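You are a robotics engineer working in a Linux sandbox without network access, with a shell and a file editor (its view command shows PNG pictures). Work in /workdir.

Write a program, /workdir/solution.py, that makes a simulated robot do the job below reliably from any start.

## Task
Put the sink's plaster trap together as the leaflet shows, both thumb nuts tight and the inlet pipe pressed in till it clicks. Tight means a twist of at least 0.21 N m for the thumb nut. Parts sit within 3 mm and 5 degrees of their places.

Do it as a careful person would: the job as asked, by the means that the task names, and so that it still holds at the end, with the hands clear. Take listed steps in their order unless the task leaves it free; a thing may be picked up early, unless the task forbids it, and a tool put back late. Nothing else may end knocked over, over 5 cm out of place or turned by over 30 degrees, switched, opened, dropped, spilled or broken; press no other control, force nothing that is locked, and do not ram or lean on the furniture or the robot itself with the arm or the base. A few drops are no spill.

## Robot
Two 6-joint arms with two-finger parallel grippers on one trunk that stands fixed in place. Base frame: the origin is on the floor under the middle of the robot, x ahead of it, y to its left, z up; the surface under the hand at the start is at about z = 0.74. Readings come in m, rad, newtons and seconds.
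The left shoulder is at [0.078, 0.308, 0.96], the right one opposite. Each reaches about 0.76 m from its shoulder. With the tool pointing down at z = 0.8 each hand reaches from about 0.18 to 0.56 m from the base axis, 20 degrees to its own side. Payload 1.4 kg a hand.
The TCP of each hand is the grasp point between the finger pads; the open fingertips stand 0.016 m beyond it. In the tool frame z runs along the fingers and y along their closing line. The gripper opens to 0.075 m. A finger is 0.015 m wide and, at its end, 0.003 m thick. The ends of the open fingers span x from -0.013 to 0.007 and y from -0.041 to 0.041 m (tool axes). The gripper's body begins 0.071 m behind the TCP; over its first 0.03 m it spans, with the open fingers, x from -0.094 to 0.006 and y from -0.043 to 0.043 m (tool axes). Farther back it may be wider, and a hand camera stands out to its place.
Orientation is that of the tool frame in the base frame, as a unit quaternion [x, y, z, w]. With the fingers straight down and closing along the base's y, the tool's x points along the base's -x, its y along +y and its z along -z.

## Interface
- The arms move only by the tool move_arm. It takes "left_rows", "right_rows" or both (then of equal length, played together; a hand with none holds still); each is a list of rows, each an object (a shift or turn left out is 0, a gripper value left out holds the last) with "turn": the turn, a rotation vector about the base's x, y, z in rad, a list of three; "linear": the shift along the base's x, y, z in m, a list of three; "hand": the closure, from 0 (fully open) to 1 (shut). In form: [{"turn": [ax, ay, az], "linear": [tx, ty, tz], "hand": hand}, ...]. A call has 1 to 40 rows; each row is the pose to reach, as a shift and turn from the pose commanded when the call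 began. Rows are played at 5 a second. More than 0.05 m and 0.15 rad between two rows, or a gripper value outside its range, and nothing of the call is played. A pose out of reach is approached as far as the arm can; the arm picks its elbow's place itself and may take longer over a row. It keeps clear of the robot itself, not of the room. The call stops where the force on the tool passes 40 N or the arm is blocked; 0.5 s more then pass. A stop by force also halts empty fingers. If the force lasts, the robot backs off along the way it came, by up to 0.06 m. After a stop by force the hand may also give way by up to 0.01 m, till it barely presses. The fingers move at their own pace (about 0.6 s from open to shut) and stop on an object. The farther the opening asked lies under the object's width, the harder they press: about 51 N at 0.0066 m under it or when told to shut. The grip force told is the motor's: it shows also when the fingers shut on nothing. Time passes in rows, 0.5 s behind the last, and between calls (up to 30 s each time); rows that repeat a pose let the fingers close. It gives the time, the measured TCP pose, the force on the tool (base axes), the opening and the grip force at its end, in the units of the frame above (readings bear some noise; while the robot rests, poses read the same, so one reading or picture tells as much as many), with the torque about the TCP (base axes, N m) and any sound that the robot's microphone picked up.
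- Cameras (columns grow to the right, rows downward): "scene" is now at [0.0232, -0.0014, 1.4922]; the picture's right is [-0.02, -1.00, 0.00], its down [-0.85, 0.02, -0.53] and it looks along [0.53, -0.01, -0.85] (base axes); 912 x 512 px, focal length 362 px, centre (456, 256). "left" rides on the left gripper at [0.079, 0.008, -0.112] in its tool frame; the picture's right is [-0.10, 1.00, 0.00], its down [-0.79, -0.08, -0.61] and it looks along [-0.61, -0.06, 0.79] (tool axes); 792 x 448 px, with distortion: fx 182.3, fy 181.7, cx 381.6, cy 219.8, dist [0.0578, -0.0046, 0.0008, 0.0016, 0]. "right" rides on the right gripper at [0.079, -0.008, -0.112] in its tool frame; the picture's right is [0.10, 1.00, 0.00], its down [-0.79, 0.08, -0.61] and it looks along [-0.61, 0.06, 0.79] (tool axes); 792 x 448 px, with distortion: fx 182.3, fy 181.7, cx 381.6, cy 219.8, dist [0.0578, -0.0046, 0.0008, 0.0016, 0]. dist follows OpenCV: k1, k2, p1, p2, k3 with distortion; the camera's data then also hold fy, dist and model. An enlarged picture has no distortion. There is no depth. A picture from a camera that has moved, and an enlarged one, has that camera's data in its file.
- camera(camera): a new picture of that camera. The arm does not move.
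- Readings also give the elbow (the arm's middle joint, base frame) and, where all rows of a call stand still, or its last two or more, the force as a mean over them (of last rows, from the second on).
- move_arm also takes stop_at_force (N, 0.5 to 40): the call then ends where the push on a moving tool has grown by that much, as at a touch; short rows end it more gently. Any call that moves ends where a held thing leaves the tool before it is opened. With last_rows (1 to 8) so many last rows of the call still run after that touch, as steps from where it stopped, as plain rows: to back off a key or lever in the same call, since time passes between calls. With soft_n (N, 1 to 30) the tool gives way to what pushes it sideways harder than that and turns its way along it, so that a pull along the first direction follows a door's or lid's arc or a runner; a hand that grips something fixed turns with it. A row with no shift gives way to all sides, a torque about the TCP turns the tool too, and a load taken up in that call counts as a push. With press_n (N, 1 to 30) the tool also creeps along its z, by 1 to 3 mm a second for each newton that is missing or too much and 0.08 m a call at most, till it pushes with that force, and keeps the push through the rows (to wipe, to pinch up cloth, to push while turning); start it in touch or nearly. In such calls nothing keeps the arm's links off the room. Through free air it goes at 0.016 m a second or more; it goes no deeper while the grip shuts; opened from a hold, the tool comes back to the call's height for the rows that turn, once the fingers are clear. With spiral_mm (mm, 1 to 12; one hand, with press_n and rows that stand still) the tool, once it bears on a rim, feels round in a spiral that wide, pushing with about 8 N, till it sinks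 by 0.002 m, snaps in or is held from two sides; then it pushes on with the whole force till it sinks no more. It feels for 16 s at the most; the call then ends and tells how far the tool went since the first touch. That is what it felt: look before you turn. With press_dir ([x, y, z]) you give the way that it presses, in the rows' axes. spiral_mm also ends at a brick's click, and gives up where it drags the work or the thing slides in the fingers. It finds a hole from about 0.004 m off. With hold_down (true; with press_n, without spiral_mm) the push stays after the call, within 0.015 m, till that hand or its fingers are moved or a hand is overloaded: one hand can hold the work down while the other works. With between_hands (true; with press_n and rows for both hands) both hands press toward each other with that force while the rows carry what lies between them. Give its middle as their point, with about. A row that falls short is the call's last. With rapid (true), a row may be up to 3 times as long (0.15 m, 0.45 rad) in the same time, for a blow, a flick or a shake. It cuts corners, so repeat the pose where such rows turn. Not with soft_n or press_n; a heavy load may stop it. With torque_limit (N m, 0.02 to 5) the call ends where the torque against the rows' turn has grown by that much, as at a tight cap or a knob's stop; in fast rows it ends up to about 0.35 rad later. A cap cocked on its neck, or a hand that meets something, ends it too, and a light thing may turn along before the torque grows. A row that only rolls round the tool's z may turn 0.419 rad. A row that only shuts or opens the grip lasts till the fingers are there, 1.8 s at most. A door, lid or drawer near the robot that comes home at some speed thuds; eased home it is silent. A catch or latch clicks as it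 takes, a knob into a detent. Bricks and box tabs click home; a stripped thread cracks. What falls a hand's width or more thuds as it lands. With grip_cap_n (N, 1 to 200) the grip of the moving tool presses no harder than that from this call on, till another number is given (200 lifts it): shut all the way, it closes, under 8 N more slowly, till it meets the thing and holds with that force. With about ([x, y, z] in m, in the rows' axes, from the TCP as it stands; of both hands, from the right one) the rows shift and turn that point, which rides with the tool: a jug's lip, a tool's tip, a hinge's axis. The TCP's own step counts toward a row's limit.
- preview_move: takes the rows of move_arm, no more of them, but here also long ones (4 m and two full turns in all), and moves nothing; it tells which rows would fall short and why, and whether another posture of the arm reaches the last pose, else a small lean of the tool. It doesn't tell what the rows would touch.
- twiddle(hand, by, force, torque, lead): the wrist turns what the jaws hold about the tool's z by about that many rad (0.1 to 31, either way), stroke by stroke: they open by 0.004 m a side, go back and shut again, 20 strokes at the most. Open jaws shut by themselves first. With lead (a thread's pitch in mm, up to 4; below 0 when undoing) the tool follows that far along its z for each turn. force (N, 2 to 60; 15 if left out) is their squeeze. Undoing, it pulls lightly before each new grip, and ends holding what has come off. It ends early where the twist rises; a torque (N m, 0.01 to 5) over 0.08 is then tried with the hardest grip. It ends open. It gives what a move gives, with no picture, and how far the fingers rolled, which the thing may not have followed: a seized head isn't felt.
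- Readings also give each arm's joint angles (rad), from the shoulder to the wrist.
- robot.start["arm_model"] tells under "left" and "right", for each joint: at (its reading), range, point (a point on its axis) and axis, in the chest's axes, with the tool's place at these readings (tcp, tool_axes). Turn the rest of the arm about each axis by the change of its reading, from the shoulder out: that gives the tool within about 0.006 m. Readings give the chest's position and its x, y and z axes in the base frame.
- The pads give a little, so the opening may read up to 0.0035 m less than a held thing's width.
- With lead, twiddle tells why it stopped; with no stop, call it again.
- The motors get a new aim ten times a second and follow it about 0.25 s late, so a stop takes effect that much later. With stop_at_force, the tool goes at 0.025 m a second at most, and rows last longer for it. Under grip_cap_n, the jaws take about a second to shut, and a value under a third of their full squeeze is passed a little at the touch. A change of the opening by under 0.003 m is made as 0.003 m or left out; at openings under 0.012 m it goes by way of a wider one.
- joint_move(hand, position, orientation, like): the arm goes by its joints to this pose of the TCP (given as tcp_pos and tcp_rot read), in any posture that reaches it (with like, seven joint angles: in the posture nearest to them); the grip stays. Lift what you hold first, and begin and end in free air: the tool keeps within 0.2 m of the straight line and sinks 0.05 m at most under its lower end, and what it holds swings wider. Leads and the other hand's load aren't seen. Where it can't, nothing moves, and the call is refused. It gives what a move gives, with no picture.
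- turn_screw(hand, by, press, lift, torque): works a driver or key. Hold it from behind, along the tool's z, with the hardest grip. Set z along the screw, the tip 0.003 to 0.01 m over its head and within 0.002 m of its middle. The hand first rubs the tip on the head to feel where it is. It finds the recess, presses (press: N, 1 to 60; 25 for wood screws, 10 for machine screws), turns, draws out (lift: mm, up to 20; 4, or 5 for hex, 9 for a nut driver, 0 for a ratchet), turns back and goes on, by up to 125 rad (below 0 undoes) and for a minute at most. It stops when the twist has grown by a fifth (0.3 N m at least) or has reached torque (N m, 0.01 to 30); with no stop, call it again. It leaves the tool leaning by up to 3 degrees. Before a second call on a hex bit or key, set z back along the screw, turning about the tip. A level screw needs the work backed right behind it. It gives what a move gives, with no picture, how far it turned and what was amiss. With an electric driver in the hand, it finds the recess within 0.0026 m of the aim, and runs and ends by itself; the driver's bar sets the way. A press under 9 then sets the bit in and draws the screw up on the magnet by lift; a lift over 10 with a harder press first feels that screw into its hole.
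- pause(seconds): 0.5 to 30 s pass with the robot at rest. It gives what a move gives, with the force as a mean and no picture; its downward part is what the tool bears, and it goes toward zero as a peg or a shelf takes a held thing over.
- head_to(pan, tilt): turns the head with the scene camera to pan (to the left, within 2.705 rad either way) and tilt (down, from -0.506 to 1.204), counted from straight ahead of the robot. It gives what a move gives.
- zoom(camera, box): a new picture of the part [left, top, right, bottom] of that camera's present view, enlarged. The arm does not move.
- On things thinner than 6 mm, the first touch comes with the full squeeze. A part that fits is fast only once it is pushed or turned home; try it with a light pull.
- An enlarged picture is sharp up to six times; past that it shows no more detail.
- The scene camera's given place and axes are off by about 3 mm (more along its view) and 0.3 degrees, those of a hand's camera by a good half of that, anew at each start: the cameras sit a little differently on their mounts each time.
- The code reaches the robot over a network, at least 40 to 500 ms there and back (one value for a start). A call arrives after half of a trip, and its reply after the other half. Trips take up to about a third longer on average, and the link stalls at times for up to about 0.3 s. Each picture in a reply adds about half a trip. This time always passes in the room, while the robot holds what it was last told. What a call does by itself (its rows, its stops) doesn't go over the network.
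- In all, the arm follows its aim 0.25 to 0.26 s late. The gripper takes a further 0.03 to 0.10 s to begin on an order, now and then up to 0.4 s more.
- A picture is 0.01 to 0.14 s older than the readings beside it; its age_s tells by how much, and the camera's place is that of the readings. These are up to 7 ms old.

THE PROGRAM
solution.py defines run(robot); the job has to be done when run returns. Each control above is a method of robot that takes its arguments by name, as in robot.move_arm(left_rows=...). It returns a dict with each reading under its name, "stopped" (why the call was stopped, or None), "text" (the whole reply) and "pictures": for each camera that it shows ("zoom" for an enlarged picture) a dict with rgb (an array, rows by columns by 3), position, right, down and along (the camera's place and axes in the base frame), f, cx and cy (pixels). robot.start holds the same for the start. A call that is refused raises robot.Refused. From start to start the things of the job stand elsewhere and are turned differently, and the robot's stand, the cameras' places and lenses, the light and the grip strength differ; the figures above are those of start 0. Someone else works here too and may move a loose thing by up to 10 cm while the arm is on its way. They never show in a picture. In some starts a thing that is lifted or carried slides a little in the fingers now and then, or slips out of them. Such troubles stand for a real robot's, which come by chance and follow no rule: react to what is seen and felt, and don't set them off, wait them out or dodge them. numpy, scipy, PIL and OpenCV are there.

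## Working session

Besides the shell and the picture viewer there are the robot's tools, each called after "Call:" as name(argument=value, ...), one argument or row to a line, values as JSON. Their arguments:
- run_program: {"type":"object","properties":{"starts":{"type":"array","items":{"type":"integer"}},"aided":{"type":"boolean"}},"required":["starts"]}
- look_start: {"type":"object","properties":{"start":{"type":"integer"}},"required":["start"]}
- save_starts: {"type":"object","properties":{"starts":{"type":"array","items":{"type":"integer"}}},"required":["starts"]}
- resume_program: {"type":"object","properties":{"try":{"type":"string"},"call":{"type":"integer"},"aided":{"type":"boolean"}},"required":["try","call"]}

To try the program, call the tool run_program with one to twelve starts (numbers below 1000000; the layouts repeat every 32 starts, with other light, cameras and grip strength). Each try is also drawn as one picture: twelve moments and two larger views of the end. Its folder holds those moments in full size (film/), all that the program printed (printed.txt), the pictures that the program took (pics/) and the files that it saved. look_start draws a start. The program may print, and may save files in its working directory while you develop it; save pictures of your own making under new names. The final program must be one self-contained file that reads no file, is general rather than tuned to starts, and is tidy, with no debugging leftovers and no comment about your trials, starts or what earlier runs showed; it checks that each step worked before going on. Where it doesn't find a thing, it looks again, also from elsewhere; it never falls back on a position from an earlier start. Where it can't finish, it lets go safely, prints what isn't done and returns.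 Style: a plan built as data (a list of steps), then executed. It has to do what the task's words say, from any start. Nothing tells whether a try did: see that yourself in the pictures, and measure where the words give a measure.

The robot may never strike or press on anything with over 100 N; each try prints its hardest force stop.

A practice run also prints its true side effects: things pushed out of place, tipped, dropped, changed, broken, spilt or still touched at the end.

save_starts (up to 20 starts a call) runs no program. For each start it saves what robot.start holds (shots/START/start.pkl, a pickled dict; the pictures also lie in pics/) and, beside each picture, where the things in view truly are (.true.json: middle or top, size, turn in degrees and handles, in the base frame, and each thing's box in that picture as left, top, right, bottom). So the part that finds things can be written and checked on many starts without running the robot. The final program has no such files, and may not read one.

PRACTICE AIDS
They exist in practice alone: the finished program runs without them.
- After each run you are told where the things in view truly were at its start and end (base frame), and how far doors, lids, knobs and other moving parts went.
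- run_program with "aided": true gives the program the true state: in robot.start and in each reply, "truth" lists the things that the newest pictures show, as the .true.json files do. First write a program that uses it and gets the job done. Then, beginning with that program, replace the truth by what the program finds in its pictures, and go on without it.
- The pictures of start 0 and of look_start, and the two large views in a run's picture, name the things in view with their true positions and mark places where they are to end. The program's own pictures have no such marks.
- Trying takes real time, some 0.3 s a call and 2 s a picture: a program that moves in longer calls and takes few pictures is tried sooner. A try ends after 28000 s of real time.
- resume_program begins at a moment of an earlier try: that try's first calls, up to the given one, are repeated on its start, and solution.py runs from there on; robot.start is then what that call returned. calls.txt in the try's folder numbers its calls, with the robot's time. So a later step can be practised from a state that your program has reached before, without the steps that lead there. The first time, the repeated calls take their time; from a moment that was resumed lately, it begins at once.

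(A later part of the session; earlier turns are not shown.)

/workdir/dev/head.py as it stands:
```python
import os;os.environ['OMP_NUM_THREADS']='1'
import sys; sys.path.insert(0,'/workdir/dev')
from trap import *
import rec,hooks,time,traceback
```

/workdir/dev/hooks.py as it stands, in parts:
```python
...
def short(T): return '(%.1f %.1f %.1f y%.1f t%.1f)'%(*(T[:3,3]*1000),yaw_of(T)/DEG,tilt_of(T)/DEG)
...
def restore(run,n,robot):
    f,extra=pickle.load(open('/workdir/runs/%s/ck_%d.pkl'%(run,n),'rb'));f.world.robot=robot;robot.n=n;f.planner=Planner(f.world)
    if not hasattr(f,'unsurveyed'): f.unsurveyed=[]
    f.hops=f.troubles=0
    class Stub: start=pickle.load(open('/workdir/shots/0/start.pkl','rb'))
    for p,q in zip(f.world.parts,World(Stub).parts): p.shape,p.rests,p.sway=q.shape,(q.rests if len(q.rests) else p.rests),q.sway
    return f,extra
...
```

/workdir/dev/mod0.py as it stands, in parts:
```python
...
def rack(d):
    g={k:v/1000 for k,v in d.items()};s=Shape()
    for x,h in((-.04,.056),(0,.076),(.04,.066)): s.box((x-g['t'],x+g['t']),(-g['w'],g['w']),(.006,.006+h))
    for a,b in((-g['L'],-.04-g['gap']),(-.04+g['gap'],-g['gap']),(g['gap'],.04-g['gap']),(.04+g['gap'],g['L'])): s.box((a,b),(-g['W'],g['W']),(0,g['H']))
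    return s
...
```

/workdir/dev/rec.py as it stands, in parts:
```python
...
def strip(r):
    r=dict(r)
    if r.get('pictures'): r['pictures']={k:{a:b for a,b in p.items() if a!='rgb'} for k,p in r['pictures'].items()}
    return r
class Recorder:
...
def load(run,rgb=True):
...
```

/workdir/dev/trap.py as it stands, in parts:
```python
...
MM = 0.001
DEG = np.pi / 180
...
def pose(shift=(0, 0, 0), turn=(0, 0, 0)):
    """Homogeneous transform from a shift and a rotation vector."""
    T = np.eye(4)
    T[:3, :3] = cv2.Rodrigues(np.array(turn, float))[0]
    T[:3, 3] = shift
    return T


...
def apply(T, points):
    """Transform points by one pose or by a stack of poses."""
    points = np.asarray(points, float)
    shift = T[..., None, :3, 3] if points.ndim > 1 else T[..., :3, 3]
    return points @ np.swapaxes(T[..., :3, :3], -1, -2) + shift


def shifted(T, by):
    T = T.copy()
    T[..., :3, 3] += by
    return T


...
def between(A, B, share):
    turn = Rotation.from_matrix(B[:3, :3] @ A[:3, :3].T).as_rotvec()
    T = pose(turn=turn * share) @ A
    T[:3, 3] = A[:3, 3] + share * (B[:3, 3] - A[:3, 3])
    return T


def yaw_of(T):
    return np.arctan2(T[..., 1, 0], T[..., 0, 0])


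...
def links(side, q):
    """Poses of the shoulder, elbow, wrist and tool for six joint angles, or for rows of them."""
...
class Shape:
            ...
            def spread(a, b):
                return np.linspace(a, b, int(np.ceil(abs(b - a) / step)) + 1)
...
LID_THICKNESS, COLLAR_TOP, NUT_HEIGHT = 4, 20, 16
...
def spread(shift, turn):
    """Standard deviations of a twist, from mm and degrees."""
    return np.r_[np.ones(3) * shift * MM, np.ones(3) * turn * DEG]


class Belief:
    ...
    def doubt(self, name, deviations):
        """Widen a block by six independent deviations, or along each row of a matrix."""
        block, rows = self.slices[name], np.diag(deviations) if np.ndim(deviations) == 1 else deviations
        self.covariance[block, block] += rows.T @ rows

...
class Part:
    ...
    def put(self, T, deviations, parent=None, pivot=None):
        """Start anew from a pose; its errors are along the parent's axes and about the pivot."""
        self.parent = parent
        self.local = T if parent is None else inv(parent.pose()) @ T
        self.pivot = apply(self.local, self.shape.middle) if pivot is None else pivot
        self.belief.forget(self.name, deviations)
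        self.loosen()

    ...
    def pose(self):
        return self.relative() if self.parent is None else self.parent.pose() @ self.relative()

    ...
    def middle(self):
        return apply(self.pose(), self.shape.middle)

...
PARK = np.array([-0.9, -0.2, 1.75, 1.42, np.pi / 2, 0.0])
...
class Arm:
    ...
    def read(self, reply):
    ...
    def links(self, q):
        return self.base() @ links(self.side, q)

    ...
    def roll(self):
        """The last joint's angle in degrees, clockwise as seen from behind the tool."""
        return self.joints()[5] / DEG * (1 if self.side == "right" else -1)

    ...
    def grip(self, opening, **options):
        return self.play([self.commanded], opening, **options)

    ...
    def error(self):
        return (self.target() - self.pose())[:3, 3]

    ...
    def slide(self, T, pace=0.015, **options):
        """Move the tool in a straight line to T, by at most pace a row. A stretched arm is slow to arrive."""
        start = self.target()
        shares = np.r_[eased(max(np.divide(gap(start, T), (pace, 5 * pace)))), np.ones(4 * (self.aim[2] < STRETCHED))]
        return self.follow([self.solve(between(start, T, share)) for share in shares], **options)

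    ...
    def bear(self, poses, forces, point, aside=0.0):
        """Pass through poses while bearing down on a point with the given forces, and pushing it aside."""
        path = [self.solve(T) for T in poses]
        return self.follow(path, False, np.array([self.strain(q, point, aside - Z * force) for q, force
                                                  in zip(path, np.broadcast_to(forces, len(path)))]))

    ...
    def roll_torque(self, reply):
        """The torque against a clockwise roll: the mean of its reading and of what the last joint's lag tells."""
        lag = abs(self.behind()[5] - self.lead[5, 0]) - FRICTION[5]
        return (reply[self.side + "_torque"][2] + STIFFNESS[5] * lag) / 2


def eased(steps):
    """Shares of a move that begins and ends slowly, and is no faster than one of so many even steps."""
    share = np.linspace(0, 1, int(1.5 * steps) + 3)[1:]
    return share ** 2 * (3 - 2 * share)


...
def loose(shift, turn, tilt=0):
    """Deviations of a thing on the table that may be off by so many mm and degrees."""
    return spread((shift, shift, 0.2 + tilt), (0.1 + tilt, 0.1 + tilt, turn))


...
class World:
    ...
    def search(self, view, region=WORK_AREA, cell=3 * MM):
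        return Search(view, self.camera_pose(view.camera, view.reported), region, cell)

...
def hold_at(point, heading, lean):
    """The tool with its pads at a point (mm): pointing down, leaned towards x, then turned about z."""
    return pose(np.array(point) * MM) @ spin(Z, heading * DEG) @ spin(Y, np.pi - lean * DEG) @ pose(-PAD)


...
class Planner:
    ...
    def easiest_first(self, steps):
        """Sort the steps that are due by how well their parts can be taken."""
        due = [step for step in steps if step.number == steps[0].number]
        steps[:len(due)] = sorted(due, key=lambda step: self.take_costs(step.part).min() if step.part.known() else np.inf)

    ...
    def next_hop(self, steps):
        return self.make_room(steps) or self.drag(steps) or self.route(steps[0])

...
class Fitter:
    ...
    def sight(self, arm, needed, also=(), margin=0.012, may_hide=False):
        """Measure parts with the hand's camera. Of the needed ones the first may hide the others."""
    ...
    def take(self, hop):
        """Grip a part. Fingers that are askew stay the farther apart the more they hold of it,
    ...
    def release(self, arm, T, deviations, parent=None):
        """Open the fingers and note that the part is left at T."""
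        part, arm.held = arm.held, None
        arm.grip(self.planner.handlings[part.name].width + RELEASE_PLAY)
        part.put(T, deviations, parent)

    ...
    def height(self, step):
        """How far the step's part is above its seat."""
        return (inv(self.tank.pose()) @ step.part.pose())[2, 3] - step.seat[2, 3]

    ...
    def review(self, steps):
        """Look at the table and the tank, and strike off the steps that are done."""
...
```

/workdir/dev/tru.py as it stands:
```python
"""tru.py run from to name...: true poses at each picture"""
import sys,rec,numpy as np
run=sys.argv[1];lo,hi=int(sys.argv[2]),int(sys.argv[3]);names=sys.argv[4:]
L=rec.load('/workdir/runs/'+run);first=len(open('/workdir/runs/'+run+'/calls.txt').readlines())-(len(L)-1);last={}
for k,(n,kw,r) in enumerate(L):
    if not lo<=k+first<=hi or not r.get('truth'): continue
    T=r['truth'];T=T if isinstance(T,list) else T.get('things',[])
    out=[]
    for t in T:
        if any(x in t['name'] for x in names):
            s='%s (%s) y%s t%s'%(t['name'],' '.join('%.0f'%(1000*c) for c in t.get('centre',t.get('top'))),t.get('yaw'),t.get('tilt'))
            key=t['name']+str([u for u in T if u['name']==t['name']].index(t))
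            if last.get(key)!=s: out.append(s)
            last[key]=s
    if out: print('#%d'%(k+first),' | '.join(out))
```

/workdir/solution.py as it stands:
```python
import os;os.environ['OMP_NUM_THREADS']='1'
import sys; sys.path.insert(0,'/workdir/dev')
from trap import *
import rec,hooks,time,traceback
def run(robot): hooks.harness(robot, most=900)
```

```bash
cd /workdir/dev; cat > /tmp/tail.py <<'EOF'
def run(robot):
    sys.stdout=open('log.txt','w',buffering=1);robot=rec.Recorder(robot)
    f,steps=hooks.restore('046_start327',395,robot);w=f.world
    f.review(steps);f.planner.easiest_first(steps);hop=f.planner.next_hop(steps);arm,nut,step=hop.arm,hop.part,hop.step
    f.take(hop);f.release(arm,f.tank.pose()@shifted(hop.goal,Z*f.height(step)),spread((.3,.3,1),.3),f.tank)
    def tru(r):
        T=r.get('truth') or [];T=T if isinstance(T,list) else T['things']
        tank=[t for t in T if t['name']=='trap tank'] or [t for t in T if t['name']=='trap lid'];n=sorted([t for t in T if t['name']=='thumb nut'],key=lambda t:np.linalg.norm(np.subtract(t['centre'],r['left_tcp_pos'])))
        return tank[0],n[0]
    def tool(roll):
        top=apply(nut.pose(),Z*NUT_HEIGHT*MM);out=top-arm.links(PARK)[0,:3,3]
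        return hold_at(top/MM,np.arctan2(out[1],out[0])/DEG-roll,0)
    def rolls(a,b,pace): return [tool(a+(b-a)*s) for s in eased(abs(b-a)/pace)]
    def test(force,share,inward,axis):
        out=nut.middle()-arm.links(PARK)[0,:3,3];mid=(np.arctan2(out[1],out[0])/DEG-yaw_of(f.tank.pose())/DEG+axis+80)%180-80
        stops=mid+np.arange(-15,16,7.5)
        arm.bear(rolls(arm.roll(),stops[0],15),0,nut.middle())
        f.tank.put(f.tank.pose(),loose(3,8),pivot=nut.middle());w.belief.doubt(nut.name,spread((0,0,.7),0))
        f.sight(arm,[w.lid],[nut]);arm.slide(tool(stops[0]),free=False);r=arm.grip(0);t0,n0=tru(r)
        point=between(nut.pose(),f.tank.pose(),share)[:3,3];point[2]=nut.middle()[2]
        d=(f.tank.pose()[:3,3]-nut.middle())*(1,1,0);d/=np.linalg.norm(d)
        line='F%d share %.2f in %d axis %d roll %.0f w%.1f yaw %d:'%(force,share,inward,axis,mid,arm.opening*1000,t0['yaw'])
        r=arm.bear([tool(stops[0])]*4,np.linspace(.25,1,4)*force,point,inward*d)
        def note(r):
            t,n=tru(r);return ' [%.2f T%d t%d n%d e%.0f,%.0f F%.0f,%.0f]'%(arm.roll_torque(r),t['yaw']-t0['yaw'],t['tilt'],(n['yaw']-t['yaw']-n0['yaw']+t0['yaw']+180)%360-180,-arm.error()@d*1000,-arm.error()@np.cross(Z,d)*1000,-np.array(r['left_wrist_force'])@d,r['left_wrist_force'][2])
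        line+=note(r)
        for a,b in zip(stops,stops[1:]):
            r=arm.bear(rolls(a,b,12),force,point,inward*d);line+=note(r)
            if np.linalg.norm(arm.error()[:2])>.009 or arm.roll_torque(r)>.62: break
        arm.bear([arm.pose()]*3,np.linspace(.6,0,3)*force,point)
        turned=tru(r)[0]['yaw']-t0['yaw']
        r=arm.bear(rolls(arm.roll(),arm.roll()+turned-2,12),0,point);t,n=tru(r);line+=' back T%d n%d'%(t['yaw']-t0['yaw'],(n['yaw']-t['yaw']-n0['yaw']+t0['yaw']+180)%360-180)
        arm.grip(.044);print(line)
    for cfg in [(0,.25,0,0),(10,.25,0,0),(10,.25,0,90),(10,.6,0,0),(10,.25,2,90),(10,0,2,0),(17,.25,0,0),(17,.25,0,90),(17,.5,0,0),(17,.25,3,90),(17,.25,3,0),(24,.25,0,0),(24,.25,4,90),(24,.25,4,0),(24,.5,0,0),(24,.25,0,90)]:
        try: test(*cfg)
        except Exception as e: print(cfg,repr(e));break
EOF
cat head.py /tmp/tail.py > ../solution.py; sed -n 393,398p ../runs/046_start327/calls.txt | cut -c1-150
```

```text
393 846.4 s move_arm
394 848.5 s move_arm
395 852.7 s move_arm
396 852.9 s zoom
397 856.8 s zoom
398 857.3 s zoom
```

Call:
resume_program(
  try="046_start327",
  call=395,
  aided=true,
)

```text
start 327: the program ran to its end; ended at 901 s after 37 calls; force stops 0; side effects: trap nut0 is still touched; picture: runs/047_start327/film.png
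truly, at the start (base frame, m): trap tank middle [0.627, 0.002, 0.792], turned -90.0 degrees; tall blue weir middle [0.55, 0.2, 0.784], turned -90.0 degrees; middle yellow weir middle [0.55, 0.16, 0.779], turned -90.0 degrees; low green weir middle [0.55, 0.24, 0.774], turned -90.0 degrees; strainer basket middle [0.489, -0.133, 0.778], turned 160.0 degrees; trap lid middle [0.429, -0.001, 0.753], turned -180.0 degrees; thumb nut middle [0.588, -0.195, 0.748], turned -24.0 degrees; thumb nut middle [0.694, -0.196, 0.748], turned 144.0 degrees; inlet pipe middle [0.379, -0.187, 0.759], turned 180.0 degrees; yellow pot middle [0.45, 0.402, 0.754], turned -78.0 degrees; brown mailer right front ear middle [0.388, 0.549, 0.741], turned to -0.0 degrees (shut 90.0, open 0.0); brown mailer right inner wall middle [0.461, 0.484, 0.741], turned to 0.0 degrees (shut 90.0, open 0.0); brown mailer right wall top middle [0.461, 0.512, 0.741], turned to 0.0 degrees (shut 90.0, open 0.0); brown mailer right outer wall middle [0.461, 0.541, 0.741], turned to -0.0 degrees (shut 90.0, open 0.0); plaster tablet middle [0.535, 0.398, 0.75], turned -4.0 degrees; brown mailer front wall middle [0.386, 0.67, 0.741], turned to 0.0 degrees (shut 90.0, open 0.0)
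truly, at the end (base frame, m): trap tank middle [0.323, 0.07, 0.792], turned 176.0 degrees; tall blue weir middle [0.364, 0.068, 0.782], turned 176.0 degrees; middle yellow weir middle [0.323, 0.071, 0.777], turned 176.0 degrees; low green weir middle [0.282, 0.073, 0.772], turned 176.0 degrees; strainer basket middle [0.398, 0.064, 0.783], turned 20.0 degrees; trap lid middle [0.336, 0.068, 0.838], turned 176.0 degrees; thumb nut middle [0.34, 0.133, 0.837], turned 40.0 degrees; thumb nut middle [0.694, -0.196, 0.748], turned 144.0 degrees; inlet pipe middle [0.379, -0.187, 0.759], turned 180.0 degrees; yellow pot middle [0.45, 0.402, 0.754], turned -78.0 degrees; plaster tablet middle [0.535, 0.398, 0.75], turned -4.0 degrees; brown mailer right inner wall middle [0.461, 0.484, 0.741], turned to 0.0 degrees (shut 90.0, open 0.0); brown mailer right wall top middle [0.461, 0.512, 0.741], turned to 0.0 degrees (shut 90.0, open 0.0); brown mailer right front ear middle [0.388, 0.549, 0.741], turned to -0.0 degrees (shut 90.0, open 0.0); brown mailer right outer wall middle [0.461, 0.541, 0.741], turned to -0.0 degrees (shut 90.0, open 0.0)
truly, parts that move: brown mailer right front ear turns from 90 (shut) to 0 (open) degrees: -0 at the start, -0 to -0 on the way, -0 at the end; brown mailer right inner wall turns from 90 (shut) to 0 (open) degrees: 0 at the start, 0 to 0 on the way, 0 at the end; brown mailer right wall top turns from 90 (shut) to 0 (open) degrees: 0 at the start, 0 to 0 on the way, 0 at the end; brown mailer right outer wall turns from 90 (shut) to 0 (open) degrees: -0 at the start, -0 to -0 on the way, -0 at the end; brown mailer front wall turns from 90 (shut) to 0 (open) degrees: 0 at the start, 0 to 0 on the way, 0 at the end; brown mailer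 right back ear turns from 90 (shut) to 0 (open) degrees: 0 at the start, 0 to 0 on the way, 0 at the end; brown mailer right lid wing turns from 90 (shut) to 0 (open) degrees: 0 at the start, 0 to 0 on the way, 0 at the end
```

```bash
cd /workdir; cat runs/047_start327/log.txt | cut -c1-400; tail -3 runs/047_start327/printed.txt
```

```text
(0, 0.25, 0, 0) Trouble('the left arm does not reach the place')
```

```bash
cd /workdir/dev; python3 - <<'EOF'
s=open('/tmp/tail.py').read()
s=s.replace("    def tool(roll):","    wr=lambda a:(a+180)%360-180\n    def tool(roll):")
s=s.replace("turned=tru(r)[0]['yaw']-t0['yaw']","turned=wr(tru(r)[0]['yaw']-t0['yaw'])").replace("t['yaw']-t0['yaw'],","wr(t['yaw']-t0['yaw']),")
s=s.replace("+axis+80)%180-80","+axis+88)%180-88").replace("print(cfg,repr(e));break","print(cfg,repr(e));arm.bear([arm.pose()]*3,0,nut.middle());arm.grip(.044)")
open('/tmp/tail.py','w').write(s)
EOF
cat head.py /tmp/tail.py > ../solution.py; grep -n "wr(" /tmp/tail.py | cut -c1-120
```

```text
26:            t,n=tru(r);return ' [%.2f T%d t%d n%d e%.0f,%.0f F%.0f,%.0f]'%(arm.roll_torque(r),wr(t['yaw']-t0['yaw']),
32:        turned=wr(tru(r)[0]['yaw']-t0['yaw'])
33:        r=arm.bear(rolls(arm.roll(),arm.roll()+turned-2,12),0,point);t,n=tru(r);line+=' back T%d n%d'%(wr(t['yaw']-t0
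```

Call:
resume_program(
  try="046_start327",
  call=395,
  aided=true,
)

```text
start 327: the program ran to its end; ended at 1061 s after 149 calls; force stops 0; side effects: trap tank on the floor; trap weir1 on the floor; trap weir2 on the floor; trap basket on the floor; picture: runs/048_start327/film.png
truly, at the start (base frame, m): trap tank middle [0.627, 0.002, 0.792], turned -90.0 degrees; tall blue weir middle [0.55, 0.2, 0.784], turned -90.0 degrees; middle yellow weir middle [0.55, 0.16, 0.779], turned -90.0 degrees; low green weir middle [0.55, 0.24, 0.774], turned -90.0 degrees; strainer basket middle [0.489, -0.133, 0.778], turned 160.0 degrees; trap lid middle [0.429, -0.001, 0.753], turned -180.0 degrees; thumb nut middle [0.588, -0.195, 0.748], turned -24.0 degrees; thumb nut middle [0.694, -0.196, 0.748], turned 144.0 degrees; inlet pipe middle [0.379, -0.187, 0.759], turned 180.0 degrees; yellow pot middle [0.45, 0.402, 0.754], turned -78.0 degrees; brown mailer right front ear middle [0.388, 0.549, 0.741], turned to -0.0 degrees (shut 90.0, open 0.0); brown mailer right inner wall middle [0.461, 0.484, 0.741], turned to 0.0 degrees (shut 90.0, open 0.0); brown mailer right wall top middle [0.461, 0.512, 0.741], turned to 0.0 degrees (shut 90.0, open 0.0); brown mailer right outer wall middle [0.461, 0.541, 0.741], turned to -0.0 degrees (shut 90.0, open 0.0); plaster tablet middle [0.535, 0.398, 0.75], turned -4.0 degrees; brown mailer front wall middle [0.386, 0.67, 0.741], turned to 0.0 degrees (shut 90.0, open 0.0)
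truly, at the end (base frame, m): trap tank middle [0.284, 0.334, 0.052], turned -54.0 degrees; tall blue weir middle [0.26, 0.368, 0.042], turned -53.0 degrees; middle yellow weir middle [0.285, 0.335, 0.037], turned -54.0 degrees; low green weir middle [0.309, 0.302, 0.032], turned -54.0 degrees; strainer basket middle [0.24, 0.395, 0.042], turned 154.0 degrees; trap lid middle [0.276, 0.344, 0.097], turned -54.0 degrees; thumb nut middle [0.225, 0.307, 0.097], turned 174.0 degrees; thumb nut middle [0.694, -0.196, 0.748], turned 144.0 degrees; inlet pipe middle [0.379, -0.187, 0.759], turned 180.0 degrees; yellow pot middle [0.45, 0.402, 0.754], turned -78.0 degrees; plaster tablet middle [0.535, 0.398, 0.75], turned -4.0 degrees
truly, parts that move: brown mailer right front ear turns from 90 (shut) to 0 (open) degrees: -0 at the start, -0 to -0 on the way, -0 at the end; brown mailer right inner wall turns from 90 (shut) to 0 (open) degrees: 0 at the start, 0 to 0 on the way, 0 at the end; brown mailer right wall top turns from 90 (shut) to 0 (open) degrees: 0 at the start, 0 to 0 on the way, 0 at the end; brown mailer right outer wall turns from 90 (shut) to 0 (open) degrees: -0 at the start, -0 to -0 on the way, -0 at the end; brown mailer front wall turns from 90 (shut) to 0 (open) degrees: 0 at the start, 0 to 0 on the way, 0 at the end
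```

```bash
cd /workdir; cat runs/048_start327/log.txt | cut -c1-400
```

```text
F0 share 0.25 in 0 axis 0 roll -61 w25.7 yaw -154: [-0.03 T0 t0 n0 e-1,0 F0,1] [0.11 T-7 t0 n0 e-0,2 F1,-0] [0.09 T-14 t0 n0 e1,1 F3,0] [0.09 T-22 t0 n0 e1,1 F1,-0] [0.11 T-30 t0 n0 e1,1 F3,0] back T-9 n1
F10 share 0.25 in 0 axis 0 roll -61 w25.0 yaw -162: [-0.02 T0 t0 n0 e-2,-0 F-1,10] [0.13 T-7 t0 n1 e-1,1 F-1,9] [0.14 T-14 t0 n0 e-0,1 F2,8] [0.17 T-22 t1 n1 e1,1 F2,8] [0.13 T-29 t1 n0 e2,2 F0,10] back T-8 n1
F10 share 0.25 in 0 axis 90 roll 37 w25.0 yaw -169: [0.01 T0 t0 n0 e-1,-2 F-1,9] [0.09 T-7 t0 n0 e-0,-1 F-4,9] [0.06 T-15 t1 n0 e1,-1 F-2,8] [0.07 T-22 t1 n0 e1,-1 F-2,9] [0.08 T-30 t2 n0 e2,-1 F-2,9] back T3 n0
F10 share 0.60 in 0 axis 0 roll -47 w26.3 yaw -166: [0.01 T0 t0 n0 e-2,-1 F-3,8] [0.11 T-6 t0 n0 e-2,-0 F1,10] [0.23 T-13 t0 n0 e-0,1 F3,9] [0.14 T-21 t1 n0 e0,1 F1,10] [0.16 T-29 t1 n0 e1,2 F1,8] back T-6 n0
F10 share 0.25 in 2 axis 90 roll 39 w25.0 yaw -172: [0.02 T0 t0 n0 e-0,-1 F-1,9] [0.11 T-7 t1 n0 e1,-0 F-0,9] [0.06 T-14 t1 n-1 e2,0 F-2,9] [0.06 T-22 t1 n0 e3,2 F-1,10] [0.05 T-30 t2 n0 e5,2 F-1,10] back T3 n0
F10 share 0.00 in 2 axis 0 roll -45 w26.3 yaw -169: [0.06 T0 t0 n0 e1,-0 F3,13] [0.11 T-7 t0 n1 e2,1 F4,8] [0.06 T-14 t1 n0 e3,2 F3,8] [0.05 T-22 t1 n0 e4,2 F2,9] [0.07 T-30 t1 n1 e4,3 F4,6] back T-6 n0
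F17 share 0.25 in 0 axis 0 roll -49 w25.0 yaw -175: [-0.01 T0 t0 n0 e-1,-1 F-1,15] [0.11 T-6 t0 n0 e-1,0 F1,14] [0.10 T-14 t0 n0 e-1,1 F0,15] [0.05 T-22 t1 n0 e-1,2 F1,15] [0.10 T-29 t1 n0 e-1,2 F1,17] back T-7 n0
(17, 0.25, 0, 90) Trouble('the lid is not where it was')
(17, 0.5, 0, 0) Trouble('the lid is not where it was')
(17, 0.25, 3, 90) Trouble('the lid is not where it was')
(17, 0.25, 3, 0) Trouble('the lid is not where it was')
(24, 0.25, 0, 0) Trouble('the lid is not where it was')
(24, 0.25, 4, 90) Trouble('the lid is not where it was')
(24, 0.25, 4, 0) Trouble('the lid is not where it was')
(24, 0.5, 0, 0) Trouble('the lid is not where it was')
(24, 0.25, 0, 90) Trouble('the lid is not where it was')
```

```bash
cd /workdir/dev; python3 tru.py 048_start327 490 545 tank | cut -c1-120 | tail -22; python3 - <<'EOF'
import hooks,numpy as np
from trap import *
class R: pass
f,_=hooks.restore('046_start327',395,R())
fr,b=f.world.table
print(apply(fr,np.array([[b[0,0],b[0,1],0],[b[1,0],b[1,1],0]])))
EOF
ls ../runs/046_start327/ov | sed -n '150,200p' | tr '\n' ' '
```

```text
#490 trap tank (314 64 792) y-176.0 t0
#491 trap tank (306 65 792) y177.0 t1
#492 trap tank (299 67 792) y169.0 t1
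#493 trap tank (292 71 792) y161.0 t1
#494 trap tank (292 70 792) y161.0 t1
#495 trap tank (310 65 792) y-175.0 t0
#502 trap tank (304 67 792) y179.0 t0
#503 trap tank (297 70 792) y171.0 t0
#504 trap tank (290 73 792) y163.0 t1
#505 trap tank (284 78 792) y156.0 t1
#507 trap tank (299 68 792) y178.0 t0
#508 trap tank (269 76 774) y163.0 t24
#509 trap tank (284 334 52) y-54.0 t0
[[ 0.9 -0.3  0.7]
 [ 0.3  0.6  0.7]]
o0467.jpg o0468.jpg o0469.jpg o0470.jpg o0471.jpg o0473.jpg o0474.jpg o0475.jpg o0476.jpg o0477.jpg o0478.jpg o0479.jpg o0480.jpg o0481.jpg o0482.jpg o0483.jpg o0484.jpg o0485.jpg o0486.jpg o0487.jpg o0488.jpg o0489.jpg o0490.jpg o0491.jpg o0496.jpg o0497.jpg o0498.jpg o0499.jpg o0500.jpg o0501.jpg o0502.jpg o0503.jpg o0506.jpg o0507.jpg o0508.jpg o0509.jpg o0510.jpg o0511.jpg o0512.jpg o0513.jpg o0515.jpg o0516.jpg o0517.jpg o0518.jpg o0519.jpg o0520.jpg o0521.jpg o0522.jpg o0523.jpg o0524.jpg o0525.jpg 
```

View /workdir/runs/048_start327/film.png

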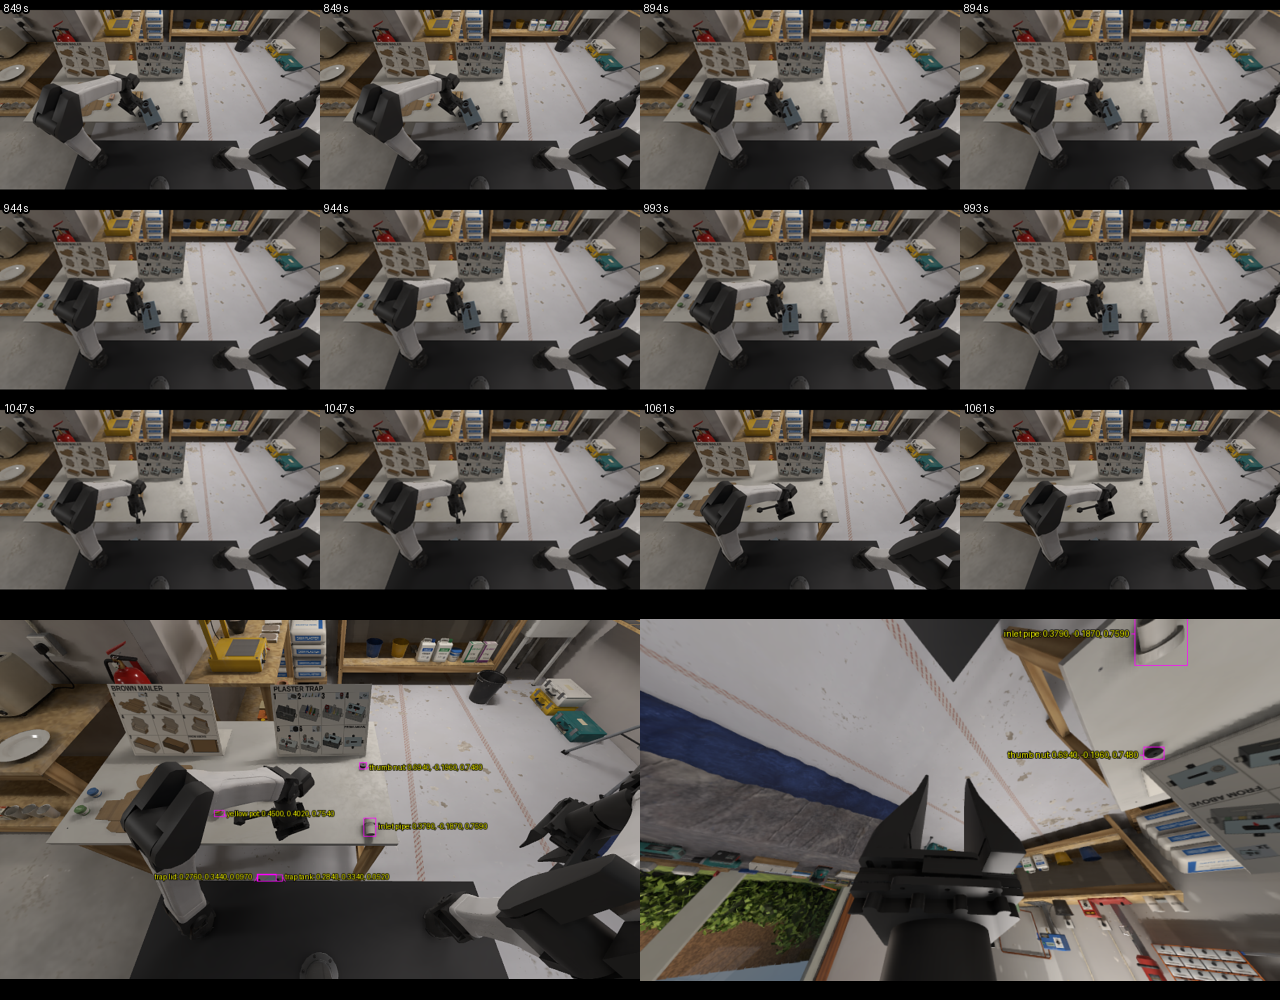

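```bash
cd /workdir/dev; python3 - <<'EOF'
import hooks,numpy as np,glob,re,rec
from trap import *
class R: pass
for run,n in (('046_start327',395),('046_start330',336),('046_start323',None),('046_start328',None),('046_start332',None),('046_start331',None)):
    n=n or sorted(int(re.search(r'ck_(\d+)',x).group(1)) for x in glob.glob('../runs/%s/ck_*'%run))[-3]
    f,_=hooks.restore(run,n,R())
    fr,b=f.world.table
    print(run,(apply(fr,np.array([[b[0,0],b[0,1],0],[b[1,0],b[1,1],0]]))*1000)[:,:2].ravel(),hooks.short(f.tank.pose()),'rack',hooks.short(f.world.rack.pose()))
EOF
python3 tru.py 034_start40 419 600 tank | cut -c1-100 | tail -22; python3 lg.py 046_start327 0 232 -b | grep HOP | cut -c1-160
```

```text
046_start327 [ 857.  -282.5  326.4  551.8] (384.8 105.5 740.0 y-117.5 t0.1) rack (547.4 201.2 740.0 y89.9 t0.1)
046_start330 [ 744.  -281.9  280.8  551.2] (363.0 0.9 740.4 y-89.7 t0.3) rack (502.8 200.9 740.0 y90.0 t0.1)
046_start323 [ 878.3 -334.5  330.7  499.4] (405.7 -6.3 739.7 y-84.8 t0.3) rack (552.9 149.2 740.0 y90.0 t0.1)
046_start328 [ 885.  -227.3  329.3  601.1] (417.3 210.2 740.3 y-69.3 t0.0) rack (553.6 255.5 740.1 y90.3 t0.1)
046_start332 [ 750.4 -330.5  218.6  501.7] (329.3 -28.6 740.6 y-122.8 t0.3) rack (442.0 152.0 740.0 y90.1 t0.1)
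046_start331 [ 220.1 -267.4  880.5  219.8] (398.4 -94.4 740.2 y-139.6 t0.2) rack (705.7 -1.6 740.0 y-0.6 t0.0)
#438 trap tank (414 223 792) y-82.0 t0
#444 trap tank (414 224 792) y-82.0 t0
#467 trap tank (415 224 792) y-82.0 t0
#474 trap tank (413 224 792) y-82.0 t0
#476 trap tank (414 224 792) y-82.0 t0
#500 trap tank (413 224 792) y-82.0 t0
#502 trap tank (414 224 792) y-82.0 t0
#504 trap tank (413 224 792) y-82.0 t0
#507 trap tank (414 224 792) y-82.0 t0
#513 trap tank (413 224 792) y-82.0 t0
#514 trap tank (413 225 792) y-82.0 t0
#526 trap tank (413 225 792) y-81.0 t0
#556 trap tank (413 225 792) y-82.0 t0
#560 trap tank (413 224 792) y-82.0 t0
#562 trap tank (416 225 795) y-82.0 t3
#563 trap tank (428 226 804) y-82.0 t15
#564 trap tank (436 227 807) y-82.0 t22
#565 trap tank (437 228 808) y-82.0 t22
#566 trap tank (417 225 792) y-82.0 t0
#567 trap tank (413 224 792) y-83.0 t0
#572 trap tank (414 224 793) y-83.0 t1
#573 trap tank (413 224 792) y-83.0 t0
HOP right basket take(487.3 -134.2 816.0 y119.9 t0.1) spare 68 -> spot (435.0 -245.0 740.0 y15.0 t0.0) spare 100
ck 47  HOP left lid take(420.9 -0.2 765.2 y0.3 t15.0) spare 84 -> spot (410.0 280.0 740.0 y90.0 t0.0) spare 152
ck 63  HOP left tank take(551.0 16.4 825.0 y-0.3 t29.9) spare 35 -> spot (430.0 0.0 740.0 y-105.2 t0.0) spare 43
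ck 77  HOP left green weir take(542.3 240.6 799.8 y-0.2 t20.0) spare 89 -> seat (421.7 -50.8 744.0 y-103.9 t0.1) spare 67
HOP left blue weir take(542.0 200.6 819.8 y-0.2 t20.0) spare 79 -> seat (441.1 28.9 744.2 y-103.9 t0.2) spare 103
HOP left yellow weir take(543.9 160.7 809.8 y-0.7 t20.1) spare 68 -> seat (431.0 -10.9 744.2 y-104.0 t0.2) spare 88
HOP right basket take(428.6 -243.4 813.9 y15.0 t30.1) spare 118 -> seat (449.0 61.9 744.3 y61.0 t0.2) spare 74
HOP left lid take(411.5 276.8 765.1 y89.9 t15.0) spare 156 -> seat (434.2 1.6 824.3 y-104.0 t0.2) spare 51
HOP left tank take(363.7 19.2 826.3 y-14.0 t19.8) spare 70 -> spot (405.0 120.0 740.0 y-89.0 t0.0) spare 43
ck 196  HOP right first nut take(579.5 -195.2 757.9 y15.0 t25.0) spare 60 -> spot (360.0 -70.0 740.0 y45.0 t0.0) spare 84
ck 212  HOP left first nut take(358.9 -70.0 759.5 y-120.0 t0.0) spare 44 -> seat (340.3 116.3 828.0 y-30.8 t0.0) spare 119
```

```bash
cd /workdir/dev
python3 - <<'EOF'
import sys,glob,re,rec,numpy as np
from collections import Counter
for d in sorted(sum([glob.glob('/workdir/runs/%s*'%r) for r in ('033','034','035','046')],[])):
    try: L=rec.load(d);log=open(d+'/log.txt').read().split('\n')
    except Exception as e: continue
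    first=len(open(d+'/calls.txt').readlines())-(len(L)-1);S={}
    for k,(n,kw,r) in enumerate(L):
        T=r.get('truth') or [];T=T if isinstance(T,list) else T.get('things',[])
        if 't' in r and T: S[k+first]=(r,T,kw)
    spans=[];n=0;cur=None
    for l in log:
        m=re.search(r'#(\d+)',l)
        if m: n=int(m.group(1))
        s=l.strip()
        if s=='SCREW': cur=[n,None];spans.append(cur)
        if cur and (s.startswith('go #') or s.startswith('TROUBLE')): cur[1]=n;cur=None
    if len(spans)<2: continue
    get=lambda k,name:[t for t in S[k][1] if t['name']==name] if k in S else []
    def stat(a,b):
        off=[];z=[];zb=[]
        for k in range(a,b):
            t,l=get(k,'trap tank'),get(k,'trap lid')
            if t and l:
                y=np.radians(t[0]['yaw']);dd=(np.array(l[0]['centre'])-t[0]['centre'])*1000;off.append((dd[0]*np.cos(y)+dd[1]*np.sin(y)+13.5,-dd[0]*np.sin(y)+dd[1]*np.cos(y),(l[0]['yaw']-t[0]['yaw']+180)%360-180));z.append(l[0]['centre'][2]*1000-837)
                zb+=[x['centre'][2]*1000-782 for x in get(k,'strainer basket')]
        return np.mean(off,0) if off else np.zeros(3),np.mean(z) if z else -9,np.mean(zb) if zb else -9
    a,b=spans[0];a2,b2=spans[1];b2=b2 or a2+5
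    t=get(a,'trap tank') or get(a,'trap lid');nuts=sorted(get(a,'thumb nut'),key=lambda x:-x['centre'][2])
    y=np.radians(t[0]['yaw']);dd=np.array(nuts[0]['centre'])-t[0]['centre'];side=np.sign(-dd[0]*np.sin(y)+dd[1]*np.cos(y))
    v=[np.array(get(k,'trap tank')[0]['centre'])*1000 for k in range(b,b+5) if get(k,'trap tank')]
    print(d.split('/')[-1].replace('_start','_'),'creep %.0f'%np.linalg.norm(v[-1]-v[0]) if v else '','side %d'%side,*['| %s z%.2f b%.1f'%(np.round(s[0],1),s[1],s[2]) for s in (stat(a,a+40),stat(b,a2),stat(a2,a2+40),stat(b2-5,b2+10))])
EOF
```

```text
033_0 creep 0 side -1 | [-0.4  0.3  0. ] z0.00 b0.0 | [-0.9  0.2  0. ] z0.60 b0.0 | [-0.5  0.9 -0.2] z0.08 b0.0 | [0.1 0.6 0. ] z0.00 b0.0
033_4 creep 0 side 1 | [1.1 0.2 0. ] z0.03 b0.0 | [ 1.6 -1.9  0. ] z0.20 b0.0 | [ 0.7 -0.9 -0.3] z0.28 b0.0 | [ 1.1 -0.4  0. ] z0.00 b0.0
033_7 creep 0 side -1 | [0.8 0.5 0. ] z0.08 b0.0 | [ 0.6 -0.3  0. ] z0.13 b0.0 | [ 0.5 -0.8 -0.3] z0.00 b0.0 | [ 0.5 -0.6  0. ] z0.10 b0.0
034_34 creep 0 side -1 | [ 0.8 -0.8  0.1] z0.03 b0.0 | [ 0.9 -1.4  0. ] z0.00 b0.0 | [ 0.6 -0.5  0. ] z0.00 b0.0 | [ 0.3 -0.7  0. ] z0.10 b0.0
034_35 creep 6 side -1 | [ 0.8 -0.8  0. ] z0.14 b0.0 | [0.2 0.6 0.2] z0.76 b0.0 | [0.2 0.8 0. ] z0.00 b0.0 | [0.2 0.7 1. ] z0.00 b0.0
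034_36 creep 0 side -1 | [0.5 0.2 0. ] z0.08 b0.0 | [0.3 0.6 0. ] z0.40 b0.0 | [1.2 0.8 0. ] z0.44 b0.0 | [1.4 1.2 0. ] z0.10 b0.0
034_37 creep 0 side -1 | [-0.9  1.2  0. ] z0.03 b0.0 | [-0.6  1.4  0. ] z0.00 b0.0 | [-0.4  0.8  0.2] z0.00 b0.0 | [-0.1  0.7  0. ] z0.00 b0.0
034_38 creep 0 side 1 | [-0.1  0.9  0. ] z0.00 b0.0 | [-0.7  1.7  0. ] z0.00 b0.0 | [-0.3  0.7  0.1] z0.06 b0.0 | [-0.8  1.   0. ] z0.00 b0.0
034_40 creep 0 side -1 | [-0.1  0.9 -0.1] z0.11 b0.0 | [ 0.3 -0.2  0. ] z0.05 b0.0 | [-0.2  0.1  0. ] z0.19 b0.0 | [-0.6 -0.2  0. ] z0.10 b0.1
034_42 creep 0 side 1 | [0.6 0.1 0. ] z0.06 b0.0 | [ 0.5  0.  -0.9] z0.90 b0.0 | [ 0.5 -1.1 -0.5] z0.33 b0.0 | [ 0.2 -0.9 -1. ] z0.20 b0.0
034_44 creep 0 side 1 | [-0.3  0.6  0. ] z0.00 b0.0 | [-0.4  1.   0. ] z0.00 b0.0 | [-0.4  1.   0. ] z0.06 b0.0 | [0.4 1.4 0. ] z0.00 b0.0
034_47 creep 0 side -1 | [ 0.9 -0.5  0. ] z0.17 b0.0 | [ 0.6 -1.2  0. ] z0.00 b0.0 | [ 0.2 -0.4 -0.3] z0.00 b0.0 | [ 0.1 -0.6  0. ] z0.00 b0.0
035_33 creep 0 side -1 | [-0.9  0.3  0. ] z0.03 b0.0 | [-0.7  0.7  0. ] z0.00 b0.0 | [-0.7  0.4  0. ] z0.00 b0.0 | [-0.7  0.7  0. ] z0.00 b0.0
035_35 creep 3 side -1 | [0.4 0.2 0.3] z0.19 b0.0 | [0.3 0.6 0.4] z0.60 b0.0 | [0.3 0.9 0.3] z0.06 b0.0 | [0.2 0.5 0. ] z0.00 b0.0
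035_39 creep 5 side -1 | [-0.1 -0.2  0. ] z0.25 b0.0 | [0.3 0.2 0.1] z0.47 b0.0 | [0.1 1.2 0.3] z0.33 b0.0 | [-0.1  1.1  0.3] z0.40 b0.0
035_41 creep 0 side -1 | [ 0.7 -0.9  0. ] z0.03 b0.0 | [ 0.8 -0.7  0. ] z0.00 b0.0 | [ 0.9 -0.9 -0.1] z0.00 b0.0 | [ 0.8 -0.9  0. ] z0.00 b0.0
035_43 creep 3 side -1 | [ 0.9 -0.8 -0.1] z0.19 b0.0 | [0.7 0.9 0. ] z0.40 b0.0 | [0.6 0.4 0.1] z0.06 b0.0 | [0.5 1.1 0. ] z0.00 b0.0
035_45 creep 0 side -1 | [-0.1  1.   0.1] z0.00 b0.0 | [-0.4  0.9  0.1] z1.00 b0.0 | [-0.3  1.2  0.2] z0.11 b0.0 | [0.1 0.8 1. ] z0.00 b0.0
035_46 creep 0 side -1 | [ 0.8  0.1 -0.1] z0.08 b0.0 | [ 1.  -0.1  0. ] z0.00 b0.0 | [ 0.8  0.2 -0.4] z0.00 b0.0 | [0.5 0.3 0. ] z0.00 b0.0
035_64 creep 0 side -1 | [-0.4 -0.5  0. ] z0.08 b0.0 | [-0.5  0.2  0. ] z0.30 b0.0 | [-0.4 -0.   0. ] z0.28 b0.0 | [ 0.5  0.4 -0.8] z0.00 b0.0
035_66 creep 4 side 1 | [-0.8  1.   0. ] z0.06 b0.0 | [-0.3  0.1 -1. ] z0.80 b0.0 | [-0.5 -0.9 -0.2] z0.58 b0.0 | [-0.6 -1.9 -1. ] z0.00 b0.0
035_68 creep 2 side -1 | [0.1 0.8 0.1] z0.00 b0.0 | [0.1 1.3 0. ] z0.33 b0.0 | [-0.   0.7 -0.2] z0.06 b0.0 | [-0.8  1.2  0. ] z0.00 b0.0
035_70 creep 3 side 1 | [-0.6 -0.6  0. ] z0.03 b0.0 | [-0.5 -1.2  0. ] z0.25 b0.0 | [-0.7 -0.9 -0.2] z0.17 b0.0 | [-1.5 -1.   0. ] z0.09 b0.0
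046_320 creep 5 side -1 | [-1.3 -0.1  0. ] z0.31 b0.0 | [-0.7  0.4  0. ] z0.70 b0.0 | [-0.6  1.  -0.2] z0.06 b0.0 | [-0.5  1.   0. ] z0.18 b0.0
046_321 creep 0 side 1 | [-0.4  0.9 -0.1] z0.00 b0.0 | [ 0.5  0.8 -1. ] z0.10 b0.0 | [ 0.3  0.7 -0.4] z0.00 b0.0 | [ 0.4  0.3 -1. ] z0.18 b0.0
046_323 creep 0 side -1 | [-0.7 -1.  -0. ] z0.14 b0.0 | [-0.3  1.  -0.9] z0.59 b0.0 | [-0.5  1.  -0.1] z0.28 b0.0 | [-0.5  0.7 -0.2] z0.25 b0.0
046_324 creep 1 side -1 | [ 0.5 -0.7  0. ] z0.06 b0.0 | [0.6 0.2 0.3] z0.80 b0.0 | [0.5 1.1 0. ] z0.22 b0.0 | [0.9 0.3 0. ] z0.00 b0.0
046_325 creep 0 side -1 | [ 0.1 -0.3  0.1] z0.14 b0.0 | [ 0.  -0.2  0. ] z0.00 b0.0 | [ 0.5 -0.2  0.1] z0.00 b0.0 | [ 1.  -0.1  0. ] z0.00 b0.0
046_327 creep 0 side -1 | [ 0.4  1.  -0.3] z0.06 b0.0 | [ 1.   1.7 -1. ] z0.00 b0.0 | [ 1.9  0.9 -0.5] z-277.21 b-275.6 | [ 3.3  1.  -0.9] z-474.00 b-470.8
046_328 creep 0 side -1 | [ 0.1 -0.5  0. ] z0.03 b0.0 | [ 0.9 -0.1  0. ] z0.00 b0.0 | [ 0.4 -0.5  0.1] z0.11 b0.0 | [-0.3 -0.   0. ] z0.18 b0.0
046_329 creep 0 side -1 | [ 1.   0.5 -0.1] z0.03 b0.0 | [0.1 0.4 0. ] z0.00 b0.0 | [0.4 0.6 0. ] z0.00 b0.0 | [ 1.   1.  -0.2] z0.00 b0.0
046_330 creep 5 side 1 | [ 0.5 -0.3  0. ] z0.06 b0.0 | [-0.5 -4.3  0.1] z-1.00 b1.5 | [ -0.8 -43.4   0. ] z-18.00 b17.0 | [ -0.8 -43.4   0. ] z-18.00 b17.0
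046_331 creep 1 side 1 | [-0.9 -0.4 -0.2] z0.00 b0.0 | [-1.2 -0.7  0. ] z0.22 b0.0 | [-0.7 -1.  -0.4] z0.14 b0.0 | [-0.7 -0.9 -0.9] z0.00 b0.0
046_332 creep 0 side -1 | [-0.3 -0.3  0.1] z0.00 b0.0 | [-0.4 -0.6  0. ] z0.00 b0.0 | [-0.7 -0.   0.1] z0.00 b0.0 | [-0.9  0.2  0. ] z0.00 b0.0
046_333 creep 1 side -1 | [0.4 0.6 0.1] z0.00 b0.0 | [0.3 1.1 0. ] z0.44 b0.0 | [0.6 0.9 0. ] z0.00 b0.0 | [0.9 1.  0.1] z0.00 b0.0
```

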